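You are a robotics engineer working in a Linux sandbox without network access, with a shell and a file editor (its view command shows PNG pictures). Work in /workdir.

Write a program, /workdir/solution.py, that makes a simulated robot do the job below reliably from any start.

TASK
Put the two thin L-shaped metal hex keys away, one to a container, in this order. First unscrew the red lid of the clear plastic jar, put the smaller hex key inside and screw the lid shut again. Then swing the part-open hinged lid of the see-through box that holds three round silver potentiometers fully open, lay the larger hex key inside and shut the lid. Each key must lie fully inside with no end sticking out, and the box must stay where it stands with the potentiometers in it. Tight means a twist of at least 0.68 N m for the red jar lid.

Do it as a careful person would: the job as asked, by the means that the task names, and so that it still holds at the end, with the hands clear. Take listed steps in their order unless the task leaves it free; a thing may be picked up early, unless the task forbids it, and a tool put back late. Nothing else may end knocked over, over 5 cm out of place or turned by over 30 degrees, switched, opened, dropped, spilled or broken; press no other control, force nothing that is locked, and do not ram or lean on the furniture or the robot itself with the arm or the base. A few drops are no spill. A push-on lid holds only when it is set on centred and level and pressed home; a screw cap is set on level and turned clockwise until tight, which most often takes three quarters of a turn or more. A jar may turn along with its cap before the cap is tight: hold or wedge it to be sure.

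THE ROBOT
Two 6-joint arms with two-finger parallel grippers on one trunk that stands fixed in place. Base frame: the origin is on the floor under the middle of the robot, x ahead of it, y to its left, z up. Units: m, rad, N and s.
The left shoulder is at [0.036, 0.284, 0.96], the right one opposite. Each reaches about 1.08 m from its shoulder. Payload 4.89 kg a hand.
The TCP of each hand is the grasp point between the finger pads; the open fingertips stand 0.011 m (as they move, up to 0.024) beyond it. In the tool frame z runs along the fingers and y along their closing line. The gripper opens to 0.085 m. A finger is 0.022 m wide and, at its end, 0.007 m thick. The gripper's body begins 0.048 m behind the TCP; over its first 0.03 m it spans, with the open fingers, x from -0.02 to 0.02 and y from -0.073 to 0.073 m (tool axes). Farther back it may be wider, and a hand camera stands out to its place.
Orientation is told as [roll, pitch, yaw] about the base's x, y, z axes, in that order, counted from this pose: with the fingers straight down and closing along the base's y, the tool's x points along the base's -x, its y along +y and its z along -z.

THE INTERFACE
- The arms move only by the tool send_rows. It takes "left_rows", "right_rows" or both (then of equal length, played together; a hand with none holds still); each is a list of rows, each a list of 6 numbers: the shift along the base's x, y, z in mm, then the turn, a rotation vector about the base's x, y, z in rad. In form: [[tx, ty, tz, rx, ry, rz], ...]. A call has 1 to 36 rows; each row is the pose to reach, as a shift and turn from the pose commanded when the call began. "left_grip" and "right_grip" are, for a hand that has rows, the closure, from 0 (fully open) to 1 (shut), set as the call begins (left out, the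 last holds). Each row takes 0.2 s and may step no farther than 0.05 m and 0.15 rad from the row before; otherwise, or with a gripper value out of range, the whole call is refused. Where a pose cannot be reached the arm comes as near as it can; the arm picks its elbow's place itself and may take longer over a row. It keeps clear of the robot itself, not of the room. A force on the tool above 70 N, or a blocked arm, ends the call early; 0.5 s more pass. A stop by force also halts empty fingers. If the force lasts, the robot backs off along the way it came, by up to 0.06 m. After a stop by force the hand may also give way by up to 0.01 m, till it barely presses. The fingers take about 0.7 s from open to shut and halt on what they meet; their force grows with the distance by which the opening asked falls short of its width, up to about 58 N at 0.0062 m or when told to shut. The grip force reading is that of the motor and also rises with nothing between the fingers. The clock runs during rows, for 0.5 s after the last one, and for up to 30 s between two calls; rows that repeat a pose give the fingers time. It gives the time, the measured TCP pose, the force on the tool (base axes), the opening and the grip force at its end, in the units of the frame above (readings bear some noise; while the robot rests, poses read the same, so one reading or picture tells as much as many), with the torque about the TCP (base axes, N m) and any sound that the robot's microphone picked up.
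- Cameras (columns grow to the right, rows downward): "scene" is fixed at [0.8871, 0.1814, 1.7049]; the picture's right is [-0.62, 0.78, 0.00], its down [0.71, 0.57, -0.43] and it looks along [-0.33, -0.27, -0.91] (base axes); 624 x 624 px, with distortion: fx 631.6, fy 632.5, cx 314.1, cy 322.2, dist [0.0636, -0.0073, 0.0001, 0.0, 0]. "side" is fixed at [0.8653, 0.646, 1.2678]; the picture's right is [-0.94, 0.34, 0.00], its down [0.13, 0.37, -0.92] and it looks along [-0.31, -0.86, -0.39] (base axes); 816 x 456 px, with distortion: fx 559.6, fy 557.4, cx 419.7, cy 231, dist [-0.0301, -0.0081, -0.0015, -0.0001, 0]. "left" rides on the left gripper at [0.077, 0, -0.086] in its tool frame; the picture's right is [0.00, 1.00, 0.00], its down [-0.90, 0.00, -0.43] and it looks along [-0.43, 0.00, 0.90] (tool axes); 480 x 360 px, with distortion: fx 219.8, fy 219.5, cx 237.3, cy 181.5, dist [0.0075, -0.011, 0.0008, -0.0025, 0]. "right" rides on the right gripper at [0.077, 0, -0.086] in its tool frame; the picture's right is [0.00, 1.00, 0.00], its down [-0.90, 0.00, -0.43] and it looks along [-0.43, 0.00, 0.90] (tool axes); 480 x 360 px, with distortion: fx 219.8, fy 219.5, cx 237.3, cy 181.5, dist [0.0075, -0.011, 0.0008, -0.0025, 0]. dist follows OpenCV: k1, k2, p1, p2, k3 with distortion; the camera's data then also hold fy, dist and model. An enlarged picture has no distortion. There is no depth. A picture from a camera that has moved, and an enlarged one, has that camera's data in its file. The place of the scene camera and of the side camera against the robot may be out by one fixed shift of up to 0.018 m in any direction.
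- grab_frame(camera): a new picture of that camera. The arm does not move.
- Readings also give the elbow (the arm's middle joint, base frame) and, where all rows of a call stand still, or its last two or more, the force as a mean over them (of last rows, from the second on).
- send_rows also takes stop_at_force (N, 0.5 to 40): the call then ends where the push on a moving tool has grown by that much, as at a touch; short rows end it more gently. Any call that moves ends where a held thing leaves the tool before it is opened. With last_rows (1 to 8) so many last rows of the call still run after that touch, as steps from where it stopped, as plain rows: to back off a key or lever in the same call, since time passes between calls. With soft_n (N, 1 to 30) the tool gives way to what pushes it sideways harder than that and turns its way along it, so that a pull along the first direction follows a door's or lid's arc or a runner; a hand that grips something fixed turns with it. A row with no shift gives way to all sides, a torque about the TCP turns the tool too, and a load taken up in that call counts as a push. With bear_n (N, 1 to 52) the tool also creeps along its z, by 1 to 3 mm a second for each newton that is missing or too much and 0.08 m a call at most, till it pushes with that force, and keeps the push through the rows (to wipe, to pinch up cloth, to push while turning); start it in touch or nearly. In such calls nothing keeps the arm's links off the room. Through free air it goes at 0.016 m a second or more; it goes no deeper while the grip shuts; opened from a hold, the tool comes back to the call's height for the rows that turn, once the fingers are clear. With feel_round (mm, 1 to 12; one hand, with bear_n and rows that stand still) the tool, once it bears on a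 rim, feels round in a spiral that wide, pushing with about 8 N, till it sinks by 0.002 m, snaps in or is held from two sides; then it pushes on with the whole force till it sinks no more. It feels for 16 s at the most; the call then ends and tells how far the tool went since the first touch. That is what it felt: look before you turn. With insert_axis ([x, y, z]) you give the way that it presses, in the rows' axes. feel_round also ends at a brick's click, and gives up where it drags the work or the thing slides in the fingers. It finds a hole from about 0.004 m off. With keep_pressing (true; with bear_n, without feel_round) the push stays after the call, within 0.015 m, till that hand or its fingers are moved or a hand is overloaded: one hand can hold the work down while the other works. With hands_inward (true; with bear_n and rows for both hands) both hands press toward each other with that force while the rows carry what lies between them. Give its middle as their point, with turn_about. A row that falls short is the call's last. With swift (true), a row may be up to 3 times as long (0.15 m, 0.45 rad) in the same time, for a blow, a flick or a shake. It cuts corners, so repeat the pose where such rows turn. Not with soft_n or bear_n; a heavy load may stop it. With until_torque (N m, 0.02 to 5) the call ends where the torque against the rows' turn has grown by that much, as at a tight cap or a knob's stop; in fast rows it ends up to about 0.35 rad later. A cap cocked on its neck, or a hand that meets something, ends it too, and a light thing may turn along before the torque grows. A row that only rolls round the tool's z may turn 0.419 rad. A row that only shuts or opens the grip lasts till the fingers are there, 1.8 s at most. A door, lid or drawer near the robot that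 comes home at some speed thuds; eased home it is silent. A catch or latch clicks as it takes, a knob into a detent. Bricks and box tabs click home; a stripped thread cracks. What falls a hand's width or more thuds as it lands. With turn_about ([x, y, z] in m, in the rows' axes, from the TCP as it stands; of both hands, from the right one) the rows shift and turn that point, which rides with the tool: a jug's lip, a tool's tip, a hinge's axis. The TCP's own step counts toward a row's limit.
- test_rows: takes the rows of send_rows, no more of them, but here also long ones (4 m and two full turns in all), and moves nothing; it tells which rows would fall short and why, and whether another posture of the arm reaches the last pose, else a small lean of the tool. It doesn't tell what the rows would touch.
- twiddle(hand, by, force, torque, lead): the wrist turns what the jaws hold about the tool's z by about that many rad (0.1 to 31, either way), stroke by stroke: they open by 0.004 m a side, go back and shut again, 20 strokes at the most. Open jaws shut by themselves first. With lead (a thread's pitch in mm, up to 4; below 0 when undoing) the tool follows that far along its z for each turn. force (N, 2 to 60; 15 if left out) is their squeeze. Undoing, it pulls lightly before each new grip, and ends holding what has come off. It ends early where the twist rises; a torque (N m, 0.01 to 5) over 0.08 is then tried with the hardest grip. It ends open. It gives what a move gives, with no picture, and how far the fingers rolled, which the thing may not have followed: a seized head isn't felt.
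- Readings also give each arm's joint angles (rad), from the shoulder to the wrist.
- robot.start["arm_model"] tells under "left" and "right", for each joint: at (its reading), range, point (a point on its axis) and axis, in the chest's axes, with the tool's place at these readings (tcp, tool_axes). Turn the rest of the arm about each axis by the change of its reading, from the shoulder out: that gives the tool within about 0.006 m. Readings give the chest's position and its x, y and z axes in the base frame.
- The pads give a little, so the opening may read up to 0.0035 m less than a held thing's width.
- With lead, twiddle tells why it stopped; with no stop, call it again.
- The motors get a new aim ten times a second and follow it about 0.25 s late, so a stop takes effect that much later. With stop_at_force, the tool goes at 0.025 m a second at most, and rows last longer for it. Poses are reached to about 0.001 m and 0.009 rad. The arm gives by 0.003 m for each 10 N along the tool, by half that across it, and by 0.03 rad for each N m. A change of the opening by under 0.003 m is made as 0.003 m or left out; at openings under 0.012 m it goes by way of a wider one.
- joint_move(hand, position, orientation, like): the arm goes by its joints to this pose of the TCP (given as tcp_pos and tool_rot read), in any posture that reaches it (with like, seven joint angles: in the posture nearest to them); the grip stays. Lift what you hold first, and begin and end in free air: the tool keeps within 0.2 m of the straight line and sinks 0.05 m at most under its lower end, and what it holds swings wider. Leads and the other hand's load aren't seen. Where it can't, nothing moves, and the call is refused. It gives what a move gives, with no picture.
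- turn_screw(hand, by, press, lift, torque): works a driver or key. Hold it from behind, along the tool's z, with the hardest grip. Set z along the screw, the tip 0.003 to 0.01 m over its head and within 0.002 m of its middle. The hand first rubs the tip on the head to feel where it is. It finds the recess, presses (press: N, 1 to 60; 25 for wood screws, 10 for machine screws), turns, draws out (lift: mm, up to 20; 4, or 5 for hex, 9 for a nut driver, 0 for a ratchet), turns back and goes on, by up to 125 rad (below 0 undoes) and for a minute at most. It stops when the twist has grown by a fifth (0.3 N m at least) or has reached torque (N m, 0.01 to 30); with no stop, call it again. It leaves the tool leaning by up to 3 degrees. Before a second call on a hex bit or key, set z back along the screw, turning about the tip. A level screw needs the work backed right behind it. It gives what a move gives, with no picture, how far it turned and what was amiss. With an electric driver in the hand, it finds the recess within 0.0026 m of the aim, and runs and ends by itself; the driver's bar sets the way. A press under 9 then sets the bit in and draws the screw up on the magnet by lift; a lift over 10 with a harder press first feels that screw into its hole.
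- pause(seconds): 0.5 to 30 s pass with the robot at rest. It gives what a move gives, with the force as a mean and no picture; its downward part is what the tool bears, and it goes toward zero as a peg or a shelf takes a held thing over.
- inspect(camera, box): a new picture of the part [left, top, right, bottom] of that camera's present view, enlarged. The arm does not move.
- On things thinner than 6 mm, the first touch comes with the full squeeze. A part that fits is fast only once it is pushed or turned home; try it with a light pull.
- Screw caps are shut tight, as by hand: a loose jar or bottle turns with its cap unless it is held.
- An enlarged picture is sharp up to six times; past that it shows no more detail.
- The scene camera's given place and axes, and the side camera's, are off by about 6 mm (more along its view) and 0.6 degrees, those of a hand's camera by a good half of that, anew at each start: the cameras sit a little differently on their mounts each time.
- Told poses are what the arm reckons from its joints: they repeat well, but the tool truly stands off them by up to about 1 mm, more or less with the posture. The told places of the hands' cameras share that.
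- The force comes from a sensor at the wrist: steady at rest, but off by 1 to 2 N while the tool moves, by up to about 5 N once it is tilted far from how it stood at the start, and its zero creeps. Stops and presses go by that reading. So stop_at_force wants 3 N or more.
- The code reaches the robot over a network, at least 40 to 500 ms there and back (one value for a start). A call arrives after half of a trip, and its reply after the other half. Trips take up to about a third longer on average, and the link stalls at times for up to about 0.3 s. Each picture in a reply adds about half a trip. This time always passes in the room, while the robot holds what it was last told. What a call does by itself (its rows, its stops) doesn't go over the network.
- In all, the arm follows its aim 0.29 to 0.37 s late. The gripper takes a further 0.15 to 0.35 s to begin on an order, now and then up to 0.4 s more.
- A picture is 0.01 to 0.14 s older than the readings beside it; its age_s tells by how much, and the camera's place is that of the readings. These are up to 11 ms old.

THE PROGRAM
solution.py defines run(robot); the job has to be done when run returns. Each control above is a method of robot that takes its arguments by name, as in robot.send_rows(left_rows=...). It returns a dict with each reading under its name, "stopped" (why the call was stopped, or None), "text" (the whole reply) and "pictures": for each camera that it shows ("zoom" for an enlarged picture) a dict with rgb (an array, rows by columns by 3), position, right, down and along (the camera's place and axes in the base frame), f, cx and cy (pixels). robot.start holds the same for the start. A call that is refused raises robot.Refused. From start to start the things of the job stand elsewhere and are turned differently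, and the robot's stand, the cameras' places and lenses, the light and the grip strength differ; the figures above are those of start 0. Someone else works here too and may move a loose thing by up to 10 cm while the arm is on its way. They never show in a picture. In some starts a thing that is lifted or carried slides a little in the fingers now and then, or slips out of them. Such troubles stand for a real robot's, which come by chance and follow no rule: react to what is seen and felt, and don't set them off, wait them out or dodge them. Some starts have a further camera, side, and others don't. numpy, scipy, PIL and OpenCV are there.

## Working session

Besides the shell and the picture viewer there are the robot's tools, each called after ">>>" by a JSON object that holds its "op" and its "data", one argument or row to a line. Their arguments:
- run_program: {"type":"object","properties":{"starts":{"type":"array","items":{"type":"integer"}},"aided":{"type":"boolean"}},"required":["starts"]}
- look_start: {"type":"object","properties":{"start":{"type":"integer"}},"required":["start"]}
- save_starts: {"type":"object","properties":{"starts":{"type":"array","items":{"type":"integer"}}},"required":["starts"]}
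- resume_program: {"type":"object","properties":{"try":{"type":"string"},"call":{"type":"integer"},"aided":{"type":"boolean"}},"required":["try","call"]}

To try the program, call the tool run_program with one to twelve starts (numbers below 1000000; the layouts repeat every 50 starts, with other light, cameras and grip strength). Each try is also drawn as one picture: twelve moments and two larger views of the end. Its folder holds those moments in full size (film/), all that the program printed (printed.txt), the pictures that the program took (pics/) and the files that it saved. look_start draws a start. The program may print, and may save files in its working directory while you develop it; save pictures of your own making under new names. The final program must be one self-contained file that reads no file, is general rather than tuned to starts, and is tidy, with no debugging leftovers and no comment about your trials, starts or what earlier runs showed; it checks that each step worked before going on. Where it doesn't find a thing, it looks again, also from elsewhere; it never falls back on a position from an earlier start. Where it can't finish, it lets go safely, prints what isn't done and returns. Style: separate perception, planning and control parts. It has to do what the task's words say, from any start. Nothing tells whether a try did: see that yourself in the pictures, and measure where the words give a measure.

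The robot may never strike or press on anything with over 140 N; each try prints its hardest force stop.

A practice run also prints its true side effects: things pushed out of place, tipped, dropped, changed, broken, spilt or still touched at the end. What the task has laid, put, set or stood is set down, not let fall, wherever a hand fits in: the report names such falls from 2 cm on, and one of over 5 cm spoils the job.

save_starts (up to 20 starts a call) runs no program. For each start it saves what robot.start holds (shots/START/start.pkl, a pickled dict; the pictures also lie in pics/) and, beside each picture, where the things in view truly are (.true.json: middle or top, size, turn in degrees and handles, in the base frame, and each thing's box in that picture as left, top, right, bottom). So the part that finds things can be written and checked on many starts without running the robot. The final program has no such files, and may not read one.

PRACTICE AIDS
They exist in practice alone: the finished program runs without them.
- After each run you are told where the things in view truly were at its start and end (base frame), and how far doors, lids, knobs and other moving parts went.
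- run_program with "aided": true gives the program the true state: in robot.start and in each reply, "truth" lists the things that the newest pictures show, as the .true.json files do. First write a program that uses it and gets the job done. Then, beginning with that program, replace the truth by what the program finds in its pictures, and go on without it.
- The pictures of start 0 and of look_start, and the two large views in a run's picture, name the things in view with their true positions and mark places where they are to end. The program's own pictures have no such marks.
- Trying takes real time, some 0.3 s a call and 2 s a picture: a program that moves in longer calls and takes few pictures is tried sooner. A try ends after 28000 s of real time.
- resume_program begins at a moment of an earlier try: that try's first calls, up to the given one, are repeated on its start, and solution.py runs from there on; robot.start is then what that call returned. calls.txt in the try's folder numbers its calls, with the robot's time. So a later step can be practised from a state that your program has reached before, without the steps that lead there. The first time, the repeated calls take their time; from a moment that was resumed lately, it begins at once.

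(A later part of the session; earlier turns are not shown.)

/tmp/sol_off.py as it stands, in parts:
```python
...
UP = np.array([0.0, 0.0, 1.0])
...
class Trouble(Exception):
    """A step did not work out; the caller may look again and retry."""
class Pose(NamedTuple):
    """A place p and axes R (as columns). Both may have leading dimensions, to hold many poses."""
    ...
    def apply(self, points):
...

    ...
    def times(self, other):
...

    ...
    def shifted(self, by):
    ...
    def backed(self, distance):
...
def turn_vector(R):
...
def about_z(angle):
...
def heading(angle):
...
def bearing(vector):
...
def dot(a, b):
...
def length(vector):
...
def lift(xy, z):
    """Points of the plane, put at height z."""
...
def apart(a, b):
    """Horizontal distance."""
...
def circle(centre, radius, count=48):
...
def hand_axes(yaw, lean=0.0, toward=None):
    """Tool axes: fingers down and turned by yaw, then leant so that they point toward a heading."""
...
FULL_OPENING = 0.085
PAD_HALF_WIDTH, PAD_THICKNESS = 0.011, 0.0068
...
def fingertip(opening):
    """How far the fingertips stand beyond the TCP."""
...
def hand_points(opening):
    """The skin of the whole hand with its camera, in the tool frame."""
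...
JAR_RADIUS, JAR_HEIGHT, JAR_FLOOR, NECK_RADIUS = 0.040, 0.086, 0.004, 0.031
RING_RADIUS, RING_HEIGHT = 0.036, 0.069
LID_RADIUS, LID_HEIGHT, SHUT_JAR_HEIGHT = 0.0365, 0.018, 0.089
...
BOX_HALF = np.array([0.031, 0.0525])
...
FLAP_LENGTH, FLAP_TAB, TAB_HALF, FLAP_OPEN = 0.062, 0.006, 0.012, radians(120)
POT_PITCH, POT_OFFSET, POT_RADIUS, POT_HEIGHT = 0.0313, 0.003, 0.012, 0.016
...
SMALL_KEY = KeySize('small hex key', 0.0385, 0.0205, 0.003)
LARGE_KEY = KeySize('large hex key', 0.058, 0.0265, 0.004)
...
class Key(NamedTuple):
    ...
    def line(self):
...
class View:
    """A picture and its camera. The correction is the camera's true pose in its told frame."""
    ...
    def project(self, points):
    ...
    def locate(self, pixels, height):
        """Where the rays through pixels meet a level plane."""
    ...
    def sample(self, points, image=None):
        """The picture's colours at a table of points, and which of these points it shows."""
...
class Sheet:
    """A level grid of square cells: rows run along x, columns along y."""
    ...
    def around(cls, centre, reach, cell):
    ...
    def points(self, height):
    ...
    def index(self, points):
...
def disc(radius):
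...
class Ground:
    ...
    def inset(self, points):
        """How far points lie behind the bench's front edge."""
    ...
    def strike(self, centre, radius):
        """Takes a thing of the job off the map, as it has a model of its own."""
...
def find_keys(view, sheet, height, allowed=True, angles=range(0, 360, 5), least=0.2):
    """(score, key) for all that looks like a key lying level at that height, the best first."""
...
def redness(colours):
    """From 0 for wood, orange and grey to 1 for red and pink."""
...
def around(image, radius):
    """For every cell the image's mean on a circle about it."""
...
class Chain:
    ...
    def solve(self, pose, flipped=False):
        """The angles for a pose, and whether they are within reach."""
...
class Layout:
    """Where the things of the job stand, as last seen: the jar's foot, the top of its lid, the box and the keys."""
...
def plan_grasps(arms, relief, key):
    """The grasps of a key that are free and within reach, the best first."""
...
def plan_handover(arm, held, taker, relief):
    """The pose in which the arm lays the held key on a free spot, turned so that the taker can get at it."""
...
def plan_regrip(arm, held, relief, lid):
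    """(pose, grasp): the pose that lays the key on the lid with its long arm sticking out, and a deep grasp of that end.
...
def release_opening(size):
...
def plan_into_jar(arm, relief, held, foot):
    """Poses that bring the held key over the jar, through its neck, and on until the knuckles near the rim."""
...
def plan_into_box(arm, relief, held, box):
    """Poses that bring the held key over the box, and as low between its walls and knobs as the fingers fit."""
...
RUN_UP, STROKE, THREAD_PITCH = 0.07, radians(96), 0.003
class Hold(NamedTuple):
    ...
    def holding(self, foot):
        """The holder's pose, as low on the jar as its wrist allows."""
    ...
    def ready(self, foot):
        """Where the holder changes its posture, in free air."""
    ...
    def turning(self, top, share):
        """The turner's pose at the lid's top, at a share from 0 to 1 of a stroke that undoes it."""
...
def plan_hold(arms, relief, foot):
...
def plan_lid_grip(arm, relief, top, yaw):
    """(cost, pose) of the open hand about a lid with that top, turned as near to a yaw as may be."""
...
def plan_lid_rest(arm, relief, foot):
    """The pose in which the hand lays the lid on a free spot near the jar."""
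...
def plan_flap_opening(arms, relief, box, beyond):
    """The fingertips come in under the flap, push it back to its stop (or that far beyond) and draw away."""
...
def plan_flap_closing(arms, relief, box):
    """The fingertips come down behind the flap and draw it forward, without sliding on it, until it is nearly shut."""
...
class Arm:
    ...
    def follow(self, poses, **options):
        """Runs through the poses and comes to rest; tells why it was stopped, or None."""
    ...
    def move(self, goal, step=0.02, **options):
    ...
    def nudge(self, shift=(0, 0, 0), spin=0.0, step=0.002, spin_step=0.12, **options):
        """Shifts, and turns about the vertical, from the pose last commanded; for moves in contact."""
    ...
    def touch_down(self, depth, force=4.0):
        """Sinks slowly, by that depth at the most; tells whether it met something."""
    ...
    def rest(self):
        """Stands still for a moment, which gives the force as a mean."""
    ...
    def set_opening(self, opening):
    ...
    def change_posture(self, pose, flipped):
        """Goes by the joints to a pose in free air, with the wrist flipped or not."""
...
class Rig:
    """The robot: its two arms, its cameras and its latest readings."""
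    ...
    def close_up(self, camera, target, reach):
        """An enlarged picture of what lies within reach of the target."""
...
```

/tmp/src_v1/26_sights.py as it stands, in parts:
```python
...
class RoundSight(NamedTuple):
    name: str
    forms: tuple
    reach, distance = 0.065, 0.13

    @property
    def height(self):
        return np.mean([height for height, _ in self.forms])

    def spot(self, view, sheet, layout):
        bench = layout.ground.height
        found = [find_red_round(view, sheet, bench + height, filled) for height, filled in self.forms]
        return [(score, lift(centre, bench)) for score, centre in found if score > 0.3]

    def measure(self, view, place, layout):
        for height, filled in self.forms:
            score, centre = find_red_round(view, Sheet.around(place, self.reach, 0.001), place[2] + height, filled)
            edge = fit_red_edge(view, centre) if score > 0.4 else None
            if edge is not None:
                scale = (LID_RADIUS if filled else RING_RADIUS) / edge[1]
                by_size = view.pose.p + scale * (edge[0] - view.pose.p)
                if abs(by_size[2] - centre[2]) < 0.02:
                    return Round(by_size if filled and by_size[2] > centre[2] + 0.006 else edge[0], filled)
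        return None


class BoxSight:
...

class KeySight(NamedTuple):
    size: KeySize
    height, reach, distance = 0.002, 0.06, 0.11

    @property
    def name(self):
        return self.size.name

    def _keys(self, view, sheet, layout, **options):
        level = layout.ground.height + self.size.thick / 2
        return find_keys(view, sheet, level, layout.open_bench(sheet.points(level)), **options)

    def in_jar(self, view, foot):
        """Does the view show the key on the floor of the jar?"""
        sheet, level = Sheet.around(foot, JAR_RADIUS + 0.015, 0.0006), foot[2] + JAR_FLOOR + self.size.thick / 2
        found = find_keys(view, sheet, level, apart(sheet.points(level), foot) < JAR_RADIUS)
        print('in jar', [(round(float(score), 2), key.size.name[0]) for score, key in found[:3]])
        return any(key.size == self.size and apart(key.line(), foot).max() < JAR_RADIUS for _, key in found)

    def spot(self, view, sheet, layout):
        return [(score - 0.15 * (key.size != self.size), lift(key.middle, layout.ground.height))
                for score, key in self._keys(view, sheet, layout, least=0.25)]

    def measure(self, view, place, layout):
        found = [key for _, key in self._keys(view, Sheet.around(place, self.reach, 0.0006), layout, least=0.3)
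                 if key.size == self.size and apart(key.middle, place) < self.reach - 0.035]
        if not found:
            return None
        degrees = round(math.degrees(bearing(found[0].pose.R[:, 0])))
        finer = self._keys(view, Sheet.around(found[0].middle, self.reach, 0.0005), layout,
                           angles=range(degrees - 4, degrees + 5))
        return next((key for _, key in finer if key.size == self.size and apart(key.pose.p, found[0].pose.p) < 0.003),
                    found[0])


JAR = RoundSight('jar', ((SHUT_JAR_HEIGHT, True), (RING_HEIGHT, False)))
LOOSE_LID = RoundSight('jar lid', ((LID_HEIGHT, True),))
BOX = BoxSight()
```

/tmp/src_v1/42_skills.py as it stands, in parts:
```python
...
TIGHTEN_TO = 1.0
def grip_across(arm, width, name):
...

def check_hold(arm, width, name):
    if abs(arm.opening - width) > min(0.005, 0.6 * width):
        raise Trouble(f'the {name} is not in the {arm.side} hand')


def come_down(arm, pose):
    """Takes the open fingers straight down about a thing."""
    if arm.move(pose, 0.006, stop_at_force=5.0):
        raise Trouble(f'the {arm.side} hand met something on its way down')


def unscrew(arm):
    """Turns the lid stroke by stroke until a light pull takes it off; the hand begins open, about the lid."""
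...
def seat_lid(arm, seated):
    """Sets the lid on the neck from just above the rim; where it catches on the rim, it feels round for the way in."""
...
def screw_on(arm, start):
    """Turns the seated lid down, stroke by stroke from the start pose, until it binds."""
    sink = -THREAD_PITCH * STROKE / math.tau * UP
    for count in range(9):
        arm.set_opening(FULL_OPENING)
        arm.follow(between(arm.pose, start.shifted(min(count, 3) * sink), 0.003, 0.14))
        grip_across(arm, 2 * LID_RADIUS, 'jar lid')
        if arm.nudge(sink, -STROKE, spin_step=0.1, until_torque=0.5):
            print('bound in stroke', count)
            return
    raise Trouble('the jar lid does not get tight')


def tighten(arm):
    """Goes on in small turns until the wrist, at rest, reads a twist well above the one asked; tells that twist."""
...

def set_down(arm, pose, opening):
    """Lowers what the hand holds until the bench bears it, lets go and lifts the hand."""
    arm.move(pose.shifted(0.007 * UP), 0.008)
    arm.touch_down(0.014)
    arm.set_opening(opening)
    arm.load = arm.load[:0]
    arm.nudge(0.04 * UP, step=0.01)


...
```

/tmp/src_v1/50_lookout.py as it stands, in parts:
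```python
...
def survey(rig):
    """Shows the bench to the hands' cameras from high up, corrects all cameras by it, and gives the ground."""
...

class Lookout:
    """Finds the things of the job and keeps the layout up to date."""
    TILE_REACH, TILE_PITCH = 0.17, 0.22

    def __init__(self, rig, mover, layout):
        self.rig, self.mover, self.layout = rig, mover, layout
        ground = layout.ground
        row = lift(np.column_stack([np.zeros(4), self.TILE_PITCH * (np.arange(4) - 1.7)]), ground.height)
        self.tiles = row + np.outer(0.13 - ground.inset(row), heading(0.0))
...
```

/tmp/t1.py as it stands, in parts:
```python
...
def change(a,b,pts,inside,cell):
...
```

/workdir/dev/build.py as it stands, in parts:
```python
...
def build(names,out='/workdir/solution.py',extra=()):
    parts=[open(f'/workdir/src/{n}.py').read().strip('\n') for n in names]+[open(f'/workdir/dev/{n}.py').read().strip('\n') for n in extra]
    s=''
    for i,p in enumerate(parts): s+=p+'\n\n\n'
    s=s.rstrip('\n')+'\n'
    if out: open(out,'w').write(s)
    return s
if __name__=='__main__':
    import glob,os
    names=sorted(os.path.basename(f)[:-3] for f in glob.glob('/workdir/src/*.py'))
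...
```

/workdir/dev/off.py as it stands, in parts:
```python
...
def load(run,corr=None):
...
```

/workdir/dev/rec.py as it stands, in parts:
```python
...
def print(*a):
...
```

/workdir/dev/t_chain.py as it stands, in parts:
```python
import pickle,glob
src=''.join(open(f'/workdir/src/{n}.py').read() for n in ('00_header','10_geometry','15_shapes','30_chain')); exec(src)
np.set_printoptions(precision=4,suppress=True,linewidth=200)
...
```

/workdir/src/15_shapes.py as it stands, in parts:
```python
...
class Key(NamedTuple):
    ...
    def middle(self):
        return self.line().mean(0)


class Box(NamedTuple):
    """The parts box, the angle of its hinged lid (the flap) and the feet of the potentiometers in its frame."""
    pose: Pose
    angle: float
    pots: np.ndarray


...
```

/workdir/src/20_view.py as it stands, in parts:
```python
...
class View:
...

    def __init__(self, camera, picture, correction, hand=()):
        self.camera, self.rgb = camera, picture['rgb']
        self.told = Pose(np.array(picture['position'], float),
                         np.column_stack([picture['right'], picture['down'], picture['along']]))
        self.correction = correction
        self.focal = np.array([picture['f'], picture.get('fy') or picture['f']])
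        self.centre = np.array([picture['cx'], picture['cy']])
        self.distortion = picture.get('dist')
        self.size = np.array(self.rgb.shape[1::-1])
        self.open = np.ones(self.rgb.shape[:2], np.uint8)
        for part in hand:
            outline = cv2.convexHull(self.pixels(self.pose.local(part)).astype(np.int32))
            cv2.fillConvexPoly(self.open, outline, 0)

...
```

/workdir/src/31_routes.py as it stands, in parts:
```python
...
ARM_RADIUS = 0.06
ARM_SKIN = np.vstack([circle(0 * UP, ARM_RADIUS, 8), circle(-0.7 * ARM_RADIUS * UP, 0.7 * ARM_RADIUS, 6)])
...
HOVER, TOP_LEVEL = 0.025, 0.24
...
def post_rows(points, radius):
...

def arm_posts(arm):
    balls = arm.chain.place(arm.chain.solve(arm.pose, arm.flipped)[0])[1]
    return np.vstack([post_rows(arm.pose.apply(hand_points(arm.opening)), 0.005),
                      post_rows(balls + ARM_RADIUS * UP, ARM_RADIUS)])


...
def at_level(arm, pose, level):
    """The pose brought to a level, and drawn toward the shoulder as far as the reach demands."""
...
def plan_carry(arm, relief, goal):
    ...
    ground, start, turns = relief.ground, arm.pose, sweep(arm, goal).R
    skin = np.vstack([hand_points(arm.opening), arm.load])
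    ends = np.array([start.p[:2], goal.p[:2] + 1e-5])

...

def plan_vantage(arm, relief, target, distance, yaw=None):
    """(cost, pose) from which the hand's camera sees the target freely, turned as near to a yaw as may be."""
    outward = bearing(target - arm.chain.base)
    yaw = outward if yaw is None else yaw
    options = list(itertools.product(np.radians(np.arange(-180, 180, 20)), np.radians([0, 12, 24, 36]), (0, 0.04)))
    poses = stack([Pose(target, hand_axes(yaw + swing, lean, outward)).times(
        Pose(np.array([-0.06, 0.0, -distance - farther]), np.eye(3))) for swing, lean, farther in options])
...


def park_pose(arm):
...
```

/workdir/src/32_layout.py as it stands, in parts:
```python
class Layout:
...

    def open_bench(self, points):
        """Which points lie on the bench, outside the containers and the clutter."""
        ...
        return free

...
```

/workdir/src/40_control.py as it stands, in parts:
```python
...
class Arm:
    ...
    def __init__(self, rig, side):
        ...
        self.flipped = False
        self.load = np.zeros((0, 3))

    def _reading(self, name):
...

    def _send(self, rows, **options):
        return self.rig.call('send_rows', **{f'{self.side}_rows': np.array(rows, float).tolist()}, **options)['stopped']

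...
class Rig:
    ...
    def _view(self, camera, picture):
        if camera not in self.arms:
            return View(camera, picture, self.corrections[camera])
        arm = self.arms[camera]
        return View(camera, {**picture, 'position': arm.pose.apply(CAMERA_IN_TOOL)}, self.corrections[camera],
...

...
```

```bash
cd /workdir && python - <<'E'
import re
def sub(f,a,b,n=1):
    s=open(f'src/{f}.py').read(); assert a in s,(f,a); open(f'src/{f}.py','w').write(s.replace(a,b,n))
def app(f,t): s=open(f'src/{f}.py').read().rstrip('\n'); open(f'src/{f}.py','w').write(s+'\n'+t)

# build: strip dev lines
s=open('dev/build.py').read()
s=s.replace("    s=s.rstrip('\\n')+'\\n'\n","    s=s.rstrip('\\n')+'\\n'\n    if not extra: s=''.join(l for l in s.splitlines(True) if not l.rstrip().endswith('#dev'))\n")
open('dev/build.py','w').write(s)

sub('15_shapes','''class Box(NamedTuple):''','''class Load(NamedTuple):
    """What a hand carries: its width between the fingers, its skin in the tool frame, and the key if it is one."""
    name: str
    width: float
    points: np.ndarray
    key: Key = None


LID_LOAD = Load('jar lid', 2 * LID_RADIUS, circle(LID_HEIGHT * UP, LID_RADIUS))


class Box(NamedTuple):''')

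app('24_jar','''

def still_there(view, top):
    """Does the view show the red edge of the lid or ring about that place? None if it is too much hidden to tell."""
    radii = RING_RADIUS + np.linspace(-0.005, 0.002, 8)
    colours, shown = view.sample(top + radii[:, None] * circle(0 * UP, 1)[:, None])
    shown = shown.all(1)
    return None if shown.mean() < 0.4 else bool(np.mean(redness(colours)[shown].max(1) > 0.5) > 0.75)
''')

sub('26_sights',open('src/26_sights.py').read()[open('src/26_sights.py').read().index('class KeySight'):],'''class KeySight(NamedTuple):
    size: KeySize
    height, reach, distance = 0.002, 0.06, 0.12

    @property
    def name(self):
        return self.size.name

    def _keys(self, view, sheet, layout, **options):
        """(score, key) for what lies on the bench, or on the loose lid, the best first."""
        def lying_on(floor):
            level = floor + self.size.thick / 2
            return find_keys(view, sheet, level, layout.open_bench(sheet.points(level)), **options)

        def over_lid(key):
            return apart(view.locate(view.project(key.middle), layout.lid[2]), layout.lid) < LID_RADIUS

        found = lying_on(layout.ground.height)
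        if layout.lid is not None and not layout.jar_covered and apart(sheet.points(0), layout.lid).min() < LID_RADIUS:
            found = ([(score, key) for score, key in found if not over_lid(key)]
                     + [(score, key) for score, key in lying_on(layout.lid[2]) if over_lid(key)])
        return sorted(found, key=lambda pair: -pair[0])

    def spot(self, view, sheet, layout):
        return [(score - 0.15 * (key.size != self.size), lift(key.middle, layout.ground.height))
                for score, key in self._keys(view, sheet, layout, least=0.25)]

    def measure(self, view, place, layout):
        found = [key for _, key in self._keys(view, Sheet.around(place, self.reach, 0.0006), layout, least=0.3)
                 if key.size == self.size and apart(key.middle, place) < self.reach - 0.035]
        if not found:
            return None
        degrees = round(math.degrees(bearing(found[0].pose.R[:, 0])))
        finer = self._keys(view, Sheet.around(found[0].middle, self.reach, 0.0005), layout,
                           angles=range(degrees - 4, degrees + 5))
        return next((key for _, key in finer if key.is_like(found[0], 0.005)), found[0])


JAR = RoundSight('jar', ((SHUT_JAR_HEIGHT, True), (RING_HEIGHT, False)))
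LOOSE_LID = RoundSight('jar lid', ((LID_HEIGHT, True),))
BOX = BoxSight()


def changed_area(before, after, pose, half):
    """How much of a level rectangle about the pose looks different in two views taken from the same place."""
    sheet = Sheet(-half, half, 0.0005)
    old, new = (np.log(cv2.GaussianBlur(view.sample(pose.apply(sheet.points(0.0)))[0].mean(-1), (0, 0), 0.8) + 20)
                for view in (before, after))
    new, slack = new - np.median(new - old), disc(0.0012 / sheet.cell)
    return (np.maximum(cv2.erode(old, slack) - new, new - cv2.dilate(old, slack)) > 0.1).sum() * sheet.cell ** 2
''')
sub('15_shapes','''        return self.line().mean(0)
''','''        return self.line().mean(0)

    def is_like(self, other, tolerance):
        return other.size == self.size and length(other.line() - self.line()).max() < tolerance
''')

sub('31_routes','''def arm_posts(arm):
    balls = arm.chain.place(arm.chain.solve(arm.pose, arm.flipped)[0])[1]
    return np.vstack([post_rows(arm.pose.apply(hand_points(arm.opening)), 0.005),
                      post_rows(balls + ARM_RADIUS * UP, ARM_RADIUS)])
''','''def arm_balls(arm):
    return arm.chain.place(arm.chain.solve(arm.pose, arm.flipped)[0])[1]


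def arm_posts(arm):
    return np.vstack([post_rows(arm.pose.apply(hand_points(arm.opening)), 0.005),
                      post_rows(arm_balls(arm) + ARM_RADIUS * UP, ARM_RADIUS)])


def arm_silhouette(arm):
    """Convex pieces that cover the arm from its elbow on."""
    balls = arm_balls(arm)[:, None] + 1.25 * ARM_SKIN
    return [arm.pose.apply(1.1 * hand_points(arm.opening)), *np.hstack([balls[:-1], balls[1:]])]
''')
sub('31_routes','skin = np.vstack([hand_points(arm.opening), arm.load])','skin = np.vstack([hand_points(arm.opening), arm.load.points])')

sub('40_control',"        self.load = np.zeros((0, 3))\n","        self.load = None\n")
sub('40_control','''    def _send(self''','''    @property
    def holds_load(self):
        return abs(self.opening - self.load.width) < min(0.005, 0.6 * self.load.width)

    def _send(self''')
sub('40_control','''            return View(camera, picture, self.corrections[camera])
''','''            return View(camera, picture, self.corrections[camera],
                        [part for arm in self.arms.values() for part in arm_silhouette(arm)])
''')
sub('20_view','def __init__(self, camera, picture, correction, hand=()):','def __init__(self, camera, picture, correction, hidden_by):')
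sub('20_view','for part in hand:','for part in hidden_by:')
E
cat > src/41_mover.py <<'E'
class Mover:
    """Takes the hands about on free ways, one at a time: the other is parked, unless it holds the jar."""

    def __init__(self, rig, layout):
        self.arms, self.layout = list(rig.arms.values()), layout

    def relief(self, *without, arm=None):
        return self.layout.relief(without, [other for other in self.arms if other.flipped and other is not arm])

    @property
    def free_arms(self):
        return [arm for arm in self.arms if not arm.flipped]

    def parked(self, arm):
        return length(arm.pose.p - park_pose(arm).p) < 0.01

    def _travel(self, arm, goal):
        if length(arm.pose.p - goal.p) < 0.002 and length(turn_vector(arm.pose.R @ goal.R.T)) < 0.015:
            return
        plan = plan_carry if arm.load else plan_route
        stopped = arm.follow(plan(arm, self.relief(arm=arm), goal))
        if stopped or length(arm.pose.p - goal.p) > 0.005:
            raise Trouble(f'the {arm.side} hand did not get to {goal.p.round(3)}: {stopped}')

    def park(self, but=None):
        for arm in self.free_arms:
            if arm is not but and not self.parked(arm):
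                self._travel(arm, park_pose(arm))

    def go(self, arm, goal):
        self.park(but=arm)
        self._travel(arm, goal)

    def _change_posture(self, arm, change, pose):
        """Makes a change of posture at the pose or, if the joints find no way there, farther from the bench."""
        self.park()
        for back in (0.0, 0.09, 0.18):
            try:
                return change(Pose(lift(pose.backed(back).p, pose.p[2]), pose.R))
            except Trouble:
                continue
        raise Trouble(f'the {arm.side} wrist does not turn over')

    def flip(self, arm, ready):
        """Turns the arm's wrist over, to reach in from the side."""
        self._change_posture(arm, lambda pose: arm.change_posture(pose, True), ready)

    def unflip(self, arm):
        """Lets go of the jar, draws back and parks."""
        def leave_by(pose):
            arm.move(pose, 0.035)
            arm.change_posture(park_pose(arm), False)

        self.park()
        if apart(arm.pose.p, self.layout.jar) < RUN_UP - 0.005:
            arm.set_opening(FULL_OPENING)
            arm.move(arm.pose.backed(RUN_UP), 0.012)
        back, level = arm.pose.backed(0.12 if arm.pose.p[2] < self.layout.ground.height + 0.1 else 0.0), 0.25
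        self._change_posture(arm, leave_by, Pose(lift(back.p, self.layout.ground.height + level), back.R))
E
python - <<'E'
s=open('/workdir/src/42_skills.py').read()
a=s.index('def check_hold'); b=s.index('def come_down')
s=s[:a]+'''def lift_off(arm, load):
    """Lifts what the fingers have gripped, and makes sure that it has come along."""
    arm.load = load
    arm.nudge(HOVER * UP, step=0.006)
    if not arm.holds_load:
        raise Trouble(f'the {load.name} is not in the {arm.side} hand')


'''+s[b:]
s=s.replace("""            print('bound in stroke', count)
            return
""","""            print('bound in stroke', count)  #dev
            if count == 0:
                raise Trouble('the jar lid sits askew')
            return
""")
a=s.index('def set_down')
s=s[:a]+'''def set_down(arm, pose):
    """Lowers the load at the pose until it is borne, and lets go."""
    if arm.move(pose.shifted(0.007 * UP), 0.008) or not arm.touch_down(0.016) or not arm.holds_load:
        raise Trouble(f'the {arm.load.name} was not set down')
    arm.set_opening(0.02 if arm.load.key else FULL_OPENING)


def take_key(grasp):
    key = grasp.held
    grasp.arm.set_opening(0.0)
    lift_off(grasp.arm, Load(key.size.name, key.size.thick, key.line(), key))


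def pinch(grasp):
    """Sets the fingertips down either side of a key, and takes it."""
    grasp.arm.move(grasp.pose.shifted(0.007 * UP), 0.008)
    grasp.arm.touch_down(0.014)
    grasp.arm.nudge(0.0005 * UP)
    take_key(grasp)


def take_by_the_end(grasp):
    """Slides the fingers about the end of a key that sticks out into the air, and takes it."""
    grasp.arm.move(grasp.pose, 0.004, stop_at_force=4.0)
    take_key(grasp)


def let_in(arm, poses):
    """Takes the key down along the poses, lets it go at the last, or at a touch just before, and comes back."""
    size = arm.load.key.size
    for pose in poses[1:]:
        if arm.move(pose, 0.004, stop_at_force=4.0):
            arm.nudge(0.003 * UP)
            break
    arrived = arm.holds_load and arm.pose.p[2] < poses[-1].p[2] + 0.007
    if arrived:
        arm.set_opening(release_opening(size))
        arm.load = None
    arm.move(poses[0].shifted(0.01 * UP), 0.01)
    if not arrived:
        raise Trouble(f'the {size.name} did not go in as planned')
'''
open('/workdir/src/42_skills.py','w').write(s)

s=open('/workdir/src/50_lookout.py').read()
s=s[:s.index('class Lookout')]+'''class Snapshot(NamedTuple):
    """A close view of a place, and how the hand stood for it."""
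    view: View
    target: np.ndarray
    reach: float
    pose: Pose
    opening: float


class Lookout:
    """Finds the things of the job and keeps the layout up to date."""
    TILE_REACH, TILE_PITCH = 0.17, 0.22

    def __init__(self, rig, mover, layout):
        self.rig, self.mover, self.layout = rig, mover, layout
        ground = layout.ground
        row = lift(np.column_stack([np.zeros(4), self.TILE_PITCH * (np.arange(4) - 1.7)]), ground.height)
        self.tiles = row + np.outer(0.13 - ground.inset(row), heading(0.0))
        self.latest = None

    def _scene_views(self):
        self.mover.park()
        return [(tile, self.rig.close_up('scene', tile, self.TILE_REACH)) for tile in self.tiles]

    def _hand_views(self):
        arms = (self._face(tile, 0.24) for tile in self.tiles)
        return [(tile, self.rig.close_up(arm.side, tile, self.TILE_REACH)) for tile, arm in zip(self.tiles, arms) if arm]

    def _spots(self, sight, views):
        """The likeliest places of a thing, by wide views."""
        found = [spot for middle, view in views
                 for spot in sight.spot(view, Sheet.around(middle, self.TILE_REACH, 0.001), self.layout)]
        places = [place for _, place in sorted(found, key=lambda spot: -spot[0])]
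        return [place for count, place in enumerate(places)
                if all(apart(place, other) > 0.015 for other in places[:count])][:3]

    def _face(self, target, distance, swing=0.0):
        """Takes a hand to where its camera has a good view of the target; tells which arm, or None."""
        relief, options = self.mover.relief(), []
        for arm in self.mover.free_arms:
            cost, pose = plan_vantage(arm, relief, target, distance, swing)
            options.append((cost + 3 * apart(target, arm.chain.base) + 0.4 * self.mover.parked(arm), arm, pose))
        cost, arm, pose = min(options, key=lambda option: option[0])
        if np.isinf(cost):
            return None
        self.mover.go(arm, pose)
        return arm

    def glance(self, arm, sight, place):
        """What the hand's camera shows at a place from where the hand is."""
        place = lift(place, self.layout.ground.height)
        target = place + sight.height * UP
        view = self.rig.close_up(arm.side, target, sight.reach)
        self.latest = Snapshot(view, target, sight.reach, arm.pose, arm.opening)
        return sight.measure(view, place, self.layout)

    def _look_at(self, sight, places, swing=0.0):
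        for place in places:
            arm = self._face(lift(place, self.layout.ground.height + sight.height), sight.distance, swing)
            found = arm and self.glance(arm, sight, place)
            if found:
                return found
        return None

    def _look_near(self, sight, last):
        """Looks where the thing last was, and then round about that place."""
        def places():
            yield last
            wide = self.rig.close_up(self.latest.view.camera, last, self.TILE_REACH)
            yield from self._spots(sight, [(last, wide)])[:2]

        return self._look_at(sight, places())

    def _find(self, sight, last):
        """Looks near the last known place, then all over the bench with the fixed camera and with the hands'."""
        found = last is not None and self._look_near(sight, last)
        for views, swing in ((self._scene_views, 1.2), (self._hand_views, -1.2)):
            found = found or self._look_at(sight, self._spots(sight, views()), swing)
        if not found:
            raise Trouble(f'the {sight.name} is not to be seen')
        return found

    def jar(self, guess=None):
        layout = self.layout
        centre, covered = self._find(JAR, guess if layout.jar is None else layout.jar)
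        layout.jar = lift(centre, layout.ground.height)
        layout.lid = centre if covered else None if layout.jar_covered else layout.lid

    def loose_lid(self):
        self.layout.lid = self._find(LOOSE_LID, self.layout.lid).centre

    def box(self, guess=None):
        layout = self.layout
        layout.box = self._find(BOX, layout.box.pose.p if layout.box else guess)

    def key(self, size, guess=None):
        keys = self.layout.keys
        keys[size] = self._find(KeySight(size), keys[size].middle if size in keys else guess)
        return keys[size]

    def key_is_near_its_place(self, size):
        keys = self.layout.keys
        found = self._look_near(KeySight(size), keys[size].middle)
        keys[size] = found or keys[size]
        return bool(found)

    def everything(self):
        overview = self._scene_views()

        def guess(sight):
            return next(iter(self._spots(sight, overview)), None)

        jar, box = guess(JAR), guess(BOX)
        for place, radius in ((jar, 0.06), (box, 0.08)):
            if place is not None:
                self.layout.ground.strike(place, radius)
        self.jar(jar)
        self.box(box)
        for size in (LARGE_KEY, SMALL_KEY):
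            self.key(size, guess(KeySight(size)))

    def jar_seems_moved(self, arm):
        """A quick look, with no move, through the hand's camera or else through the fixed one."""
        layout = self.layout
        top = layout.lid if layout.jar_covered else layout.jar + RING_HEIGHT * UP
        verdicts = (still_there(self.rig.close_up(camera, top, JAR.reach), top) for camera in (arm.side, 'scene'))
        return next((not there for there in verdicts if there is not None), False)

    def mind_the_jar(self, arm):
        """Makes sure, before a hand goes low, that nobody has put the jar into its way."""
        before = self.layout.jar
        if self.jar_seems_moved(arm):
            print('jar seems moved')  #dev
            self.jar()
            if apart(before, self.layout.jar) > 0.004:
                raise Trouble('the jar has been moved')

    def shows_something_new(self, before, pose, half):
        """Takes a snapshot once more: has something come into the level rectangle about the pose?"""
        arm = self.rig.arms[before.view.camera]
        self.mover.go(arm, before.pose)
        arm.set_opening(before.opening)
        area = changed_area(before.view, self.rig.close_up(arm.side, before.target, before.reach), pose, half)
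        print('changed', round(1e6 * area))  #dev
        return area > 8e-5
'''
open('/workdir/src/50_lookout.py','w').write(s)
s=open('/workdir/src/31_routes.py').read()
s=s.replace('''def plan_vantage(arm, relief, target, distance, yaw=None):
    """(cost, pose) from which the hand's camera sees the target freely, turned as near to a yaw as may be."""
    outward = bearing(target - arm.chain.base)
    yaw = outward if yaw is None else yaw
''','''def plan_vantage(arm, relief, target, distance, aside):
    """(cost, pose) from which the hand's camera sees the target freely, turned aside by about that angle."""
    outward = bearing(target - arm.chain.base)
''').replace('hand_axes(yaw + swing, lean, outward)','hand_axes(outward + aside + swing, lean, outward)')
open('/workdir/src/31_routes.py','w').write(s)
E
cat > src/60_job.py <<'E'
# ======================================================================================
# The job
# ======================================================================================

class Job:
    """The steps of the job. Each has a check that looks at how things stand, and is taken until that check passes."""
    TRIES = 12

    def __init__(self, rig, ground):
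        self.layout = Layout(ground)
        self.mover = Mover(rig, self.layout)
        self.look = Lookout(rig, self.mover, self.layout)
        self.while_empty = {}
        self.twist, self.flap_pushes, self.flap_pressed = 0.0, 0, False

    # ---- Laying things down ----

    def leave_load(self, arm, floor):
        """Notes that what the hand carried lies below it now, on a floor of that height."""
        key, arm.load = arm.load.key, None
        if key:
            place, axes = arm.pose.times(key.pose)
            level = Pose(lift(place, floor + key.size.thick / 2), about_z(bearing(axes[:, 0])))
            self.layout.keys[key.size] = key._replace(pose=level)
        else:
            self.layout.lid = lift(arm.pose.p, floor + LID_HEIGHT)

    def lay_down(self, arm, pose, floor):
        self.mover.go(arm, pose.shifted(0.015 * UP))
        set_down(arm, pose)
        self.leave_load(arm, floor)
        arm.nudge(0.035 * UP, step=0.01)

    def lay_aside(self, arm, taker):
        """Lays the load on a free spot where the taker can get at it."""
        layout, relief, key = self.layout, self.mover.relief(), arm.load.key
        pose = plan_handover(arm, key, taker, relief) if key else plan_lid_rest(arm, relief, layout.jar)
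        self.lay_down(arm, pose, layout.ground.height)

    # ---- The jar ----

    def hold_jar(self):
        layout, mover = self.layout, self.mover
        hold = plan_hold(mover.arms, mover.relief('jar'), layout.jar)
        holder = hold.holder
        mover.flip(holder, hold.ready(layout.jar))
        holder.set_opening(FULL_OPENING)
        self.look.mind_the_jar(holder)
        mover.go(holder, hold.holding(layout.jar).backed(RUN_UP))
        seen = self.look.glance(holder, JAR, layout.jar)
        print('holder sees', seen and (1000 * (seen.centre - layout.jar)).round(1))  #dev
        if seen is None or apart(seen.centre, layout.jar) > 0.008:
            raise Trouble('the jar is not where it was')
        aside = heading(hold.way + math.pi / 2)
        layout.jar = layout.jar + aside * dot(seen.centre - layout.jar, aside)
        holder.move(hold.holding(layout.jar).backed(RUN_UP))
        if holder.move(hold.holding(layout.jar), 0.005, stop_at_force=5.0):
            raise Trouble('the hand met something on its way to the jar')
        grip_across(holder, 2 * JAR_RADIUS, 'jar')
        self.look.jar()
        return hold

    def reach_for_lid(self, arm, grip):
        """Brings the open fingers down about the lid, after a last look at it."""
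        arm.set_opening(FULL_OPENING)
        self.mover.go(arm, grip.shifted(0.035 * UP))
        if self.look.seems_moved(arm, self.layout.lid):
            raise Trouble('the jar lid is not where it was')
        come_down(arm, grip)

    def jar_is_open(self):
        self.look.jar()
        return not self.layout.jar_covered

    def open_jar(self):
        hold = self.hold_jar()
        self.reach_for_lid(hold.turner, hold.turning(self.layout.lid, 0.0))
        unscrew(hold.turner)
        self.layout.lid = None
        lift_off(hold.turner, LID_LOAD)
        self.lay_aside(hold.turner, hold.turner)
        self.mover.unflip(hold.holder)

    def jar_is_shut(self):
        self.look.jar()
        return self.layout.jar_covered and self.twist > TIGHTEN_TO

    def shut_jar(self):
        layout, mover = self.layout, self.mover
        if layout.jar_covered:
            self.open_jar()
        hold = self.hold_jar()
        turner, seat = hold.turner, hold.turning(layout.jar + (SHUT_JAR_HEIGHT + 0.003) * UP, 1.0)
        self.look.loose_lid()
        cost, grip = plan_lid_grip(turner, mover.relief('lid'), layout.lid, bearing(-seat.R[:, 0]))
        if np.isinf(cost):
            raise Trouble('the hand finds no room at the jar lid')
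        self.reach_for_lid(turner, grip)
        grip_across(turner, 2 * LID_RADIUS, 'jar lid')
        layout.lid = None
        lift_off(turner, LID_LOAD)
        mover.go(turner, seat.shifted(0.024 * UP))
        seat_lid(turner, seat.p[2])
        turner.load, layout.lid = None, seat.p
        screw_on(turner, seat)
        self.twist = tighten(turner)
        turner.set_opening(FULL_OPENING)
        turner.nudge(0.04 * UP, step=0.01)
        mover.unflip(hold.holder)

    # ---- The keys ----

    def takers(self, place):
        """The arms that reach down from straight above a place, the nearest first."""
        arms = sorted(self.mover.arms, key=lambda arm: apart(arm.chain.base, place))
        return [arm for arm in arms if arm.chain.solve(Pose(place + 0.13 * UP, hand_axes(0.0)))[0][2] > 0.45] or arms[:1]

    def pick_up(self, size, takers):
        """Pinches the key, after a last look from just above it, by a taker if that is not much harder; tells the arm."""
        key, mover = self.layout.keys[size], self.mover
        on_lid = ['lid'] if key.pose.p[2] > self.layout.ground.height + LID_HEIGHT / 2 else []
        grasps = plan_grasps(mover.arms, mover.relief(size, *on_lid), key)
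        if not grasps:
            raise Trouble(f'no hand gets at the {size.name}')
        grasp = min(grasps, key=lambda grasp: grasp.cost + 1.5 * (grasp.arm not in takers))
        self.look.mind_the_jar(self.look.arm)
        grasp.arm.set_opening(grasp.opening)
        mover.go(grasp.arm, at_level(grasp.arm, grasp.pose, grasp.pose.p[2] + 2 * HOVER))
        seen = self.look.glance(grasp.arm, KeySight(size), key.middle)
        print('hover look', seen and (1000 * length(seen.line() - key.line()).max()).round(1), round(grasp.cost, 2))  #dev
        if not (seen and seen.is_like(key, 0.005)):
            seen = self.look.key(size)
        if not seen.is_like(key, 0.005):
            raise Trouble(f'the {size.name} has been moved')
        grasp = grasp._replace(pose=grasp.pose.shifted(seen.middle - key.middle))
        mover.go(grasp.arm, grasp.pose.shifted(HOVER * UP))
        del self.layout.keys[size]
        pinch(grasp)
        return grasp.arm

    def fetch_key(self, size, container):
        """Gets the key into a hand that reaches the container, which has just been looked into; tells the arm."""
        takers, snapshot = self.takers(container), self.look.latest
        self.look.key(size)
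        self.while_empty[size] = snapshot
        arm = self.pick_up(size, takers)
        if arm not in takers:
            self.lay_aside(arm, takers[0])
            self.look.key(size)
            arm = self.pick_up(size, takers)
        return arm

    def key_is_in(self, size, floor, half):
        """Has the key come to lie in the level rectangle about the pose of a container's floor?"""
        if size not in self.while_empty or (size in self.layout.keys and self.look.key_is_near_its_place(size)):
            return False
        if not self.look.shows_something_new(self.while_empty[size], floor, half):
            return False
        self.layout.keys.pop(size, None)
        return True

    def small_key_is_stowed(self):
        floor = Pose(self.layout.jar + JAR_FLOOR * UP, np.eye(3))
        return self.key_is_in(SMALL_KEY, floor, np.array([NECK_RADIUS, NECK_RADIUS]))

    def stow_small_key(self):
        """The key goes by way of the lid's top, where the fingers get a hold of it that is fit for the high way."""
        layout, mover = self.layout, self.mover
        self.look.loose_lid()
        self.look.jar()
        arm = self.fetch_key(SMALL_KEY, layout.jar)
        lay, grasp = plan_regrip(arm, arm.load.key, mover.relief('lid'), layout.lid)
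        self.lay_down(arm, lay, layout.lid[2])
        arm.set_opening(grasp.opening)
        self.look.mind_the_jar(arm)
        mover.go(arm, grasp.pose.backed(HOVER))
        del layout.keys[SMALL_KEY]
        take_by_the_end(grasp)
        poses = plan_into_jar(arm, mover.relief(), grasp.held, layout.jar)
        mover.go(arm, poses[0])
        if self.look.seems_moved(arm, layout.jar_top):
            raise Trouble('the jar has been moved')
        let_in(arm, poses)

    def large_key_is_stowed(self):
        return self.key_is_in(LARGE_KEY, self.layout.box.pose.shifted(POT_HEIGHT * UP), BOX_HALF)

    def stow_large_key(self):
        layout, mover = self.layout, self.mover
        self.look.box()
        arm = self.fetch_key(LARGE_KEY, layout.box.pose.p)
        poses = plan_into_box(arm, mover.relief(), arm.load.key, layout.box)
        mover.go(arm, poses[0])
        let_in(arm, poses)

    # ---- The box ----

    def push_flap(self, arm, poses):
        arm.set_opening(0.0)
        self.mover.go(arm, poses[0])
        if arm.follow(poses[1:]):
            raise Trouble('the hand met something at the lid of the box')

    def box_is_open(self):
        self.look.box()
        print('flap', round(math.degrees(self.layout.box.angle), 1))  #dev
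        return self.flap_pushes > 0 and self.layout.box.angle > FLAP_OPEN - radians(6)

    def open_box(self):
        layout, mover = self.layout, self.mover
        beyond = radians(1.5) * min(self.flap_pushes, 3)
        self.push_flap(*plan_flap_opening(mover.arms, mover.relief('flap'), layout.box, beyond))
        self.flap_pushes += 1
        layout.box = layout.box._replace(angle=FLAP_OPEN)

    def box_is_shut(self):
        self.look.box()
        print('flap', round(math.degrees(self.layout.box.angle), 1))  #dev
        return self.flap_pressed and self.layout.box.angle < radians(6)

    def shut_box(self):
        layout, mover = self.layout, self.mover
        arm, poses = plan_flap_closing(mover.arms, mover.relief('flap'), layout.box)
        self.push_flap(arm, poses)
        arm.touch_down(0.02, 5.0)
        print('pressed at', arm.pose.apply([PAD_HALF_WIDTH, 0, fingertip(0)])[2] - layout.ground.height)  #dev
        self.flap_pressed = True
        arm.nudge(0.04 * UP, step=0.01)
        layout.box = layout.box._replace(angle=0.0)

    # ---- Taking the steps ----

    def free_hand(self, arm, on_the_spot):
        """Lays down what the hand carries, or notes where it was lost, and draws the hand back from the bench."""
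        bench = self.layout.ground.height
        if arm.load:
            arm.rest()
            if arm.holds_load and not on_the_spot:
                return self.lay_aside(arm, arm)
            if arm.holds_load:
                arm.touch_down(arm.pose.p[2] - bench)
            self.leave_load(arm, bench)
        if arm.pose.p[2] < bench + 0.11:
            if arm.opening > 0.001:
                arm.set_opening(min(arm.opening + 0.012, FULL_OPENING))
            arm.move(arm.pose.backed(0.04), 0.01)

    def recover(self):
        """Brings both arms into a state from which any step can begin."""
        for on_the_spot in (False, False, True):
            try:
                for arm in self.mover.free_arms:
                    self.free_hand(arm, on_the_spot)
                for arm in self.mover.arms:
                    if arm.flipped:
                        self.mover.unflip(arm)
                return
            except Trouble as trouble:
                print(f'Trouble in freeing the hands: {trouble}.')

    def achieve(self, name, is_done, act):
        for tries_left in range(self.TRIES, -1, -1):
            try:
                if is_done():
                    print(f'Done: {name}.')
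                    return True
                if tries_left:
                    act()
            except Trouble as trouble:
                print(f'Trouble with "{name}": {trouble}.')
                self.recover()
        return False

    def run(self):
        steps = [('find the things', lambda: len(self.layout.keys) == 2, self.look.everything),
                 ('open the jar', self.jar_is_open, self.open_jar),
                 ('put the small key into the jar', self.small_key_is_stowed, self.stow_small_key),
                 ('screw the jar shut', self.jar_is_shut, self.shut_jar),
                 ('open the box', self.box_is_open, self.open_box),
                 ('lay the large key into the box', self.large_key_is_stowed, self.stow_large_key),
                 ('shut the box', self.box_is_shut, self.shut_box)]
        while steps and self.achieve(*steps[0]):
            steps.pop(0)
        if steps:
            print('Not done:', ', '.join(name for name, _, _ in steps))
        self.achieve('draw the hands back', lambda: all(map(self.mover.parked, self.mover.arms)), self.mover.park)


def run(robot):
    rig = Rig(robot)
    try:
        ground = survey(rig)
    except Trouble as trouble:
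        print(f'Nothing is done: {trouble}.')
        return
    Job(rig, ground).run()
E
python - <<'E'
def sub(f,a,b,n=1):
    s=open(f'/workdir/src/{f}.py').read(); assert a in s,(f,a); open(f'/workdir/src/{f}.py','w').write(s.replace(a,b,n))
sub('50_lookout','''    def jar_seems_moved(self, arm):
        """A quick look, with no move, through the hand's camera or else through the fixed one."""
        layout = self.layout
        top = layout.lid if layout.jar_covered else layout.jar + RING_HEIGHT * UP
''','''    def seems_moved(self, arm, top):
        """A quick look at the lid or the jar's ring, through the hand's camera or else through the fixed one."""
''')
sub('50_lookout','if self.jar_seems_moved(arm):','if self.seems_moved(arm, self.layout.jar_top):')
sub('50_lookout','        self.latest = None\n','        self.arm, self.latest = None, None\n')
sub('50_lookout','self.latest = Snapshot(','self.arm, self.latest = arm, Snapshot(')
sub('50_lookout','''            wide = self.rig.close_up(self.latest.view.camera, last, self.TILE_REACH)
            yield from self._spots(sight, [(last, wide)])[:2]
''','''            if self.arm:
                yield from self._spots(sight, [(last, self.rig.close_up(self.arm.side, last, self.TILE_REACH))])[:2]
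''')
sub('32_layout','''    def open_bench''','''    @property
    def jar_top(self):
        """The middle of the red edge that shows: the lid's, or else the ring's."""
        return self.lid if self.jar_covered else self.jar + RING_HEIGHT * UP

    def open_bench''')
E
python dev/build.py rec
```

```text
2184 lines
```

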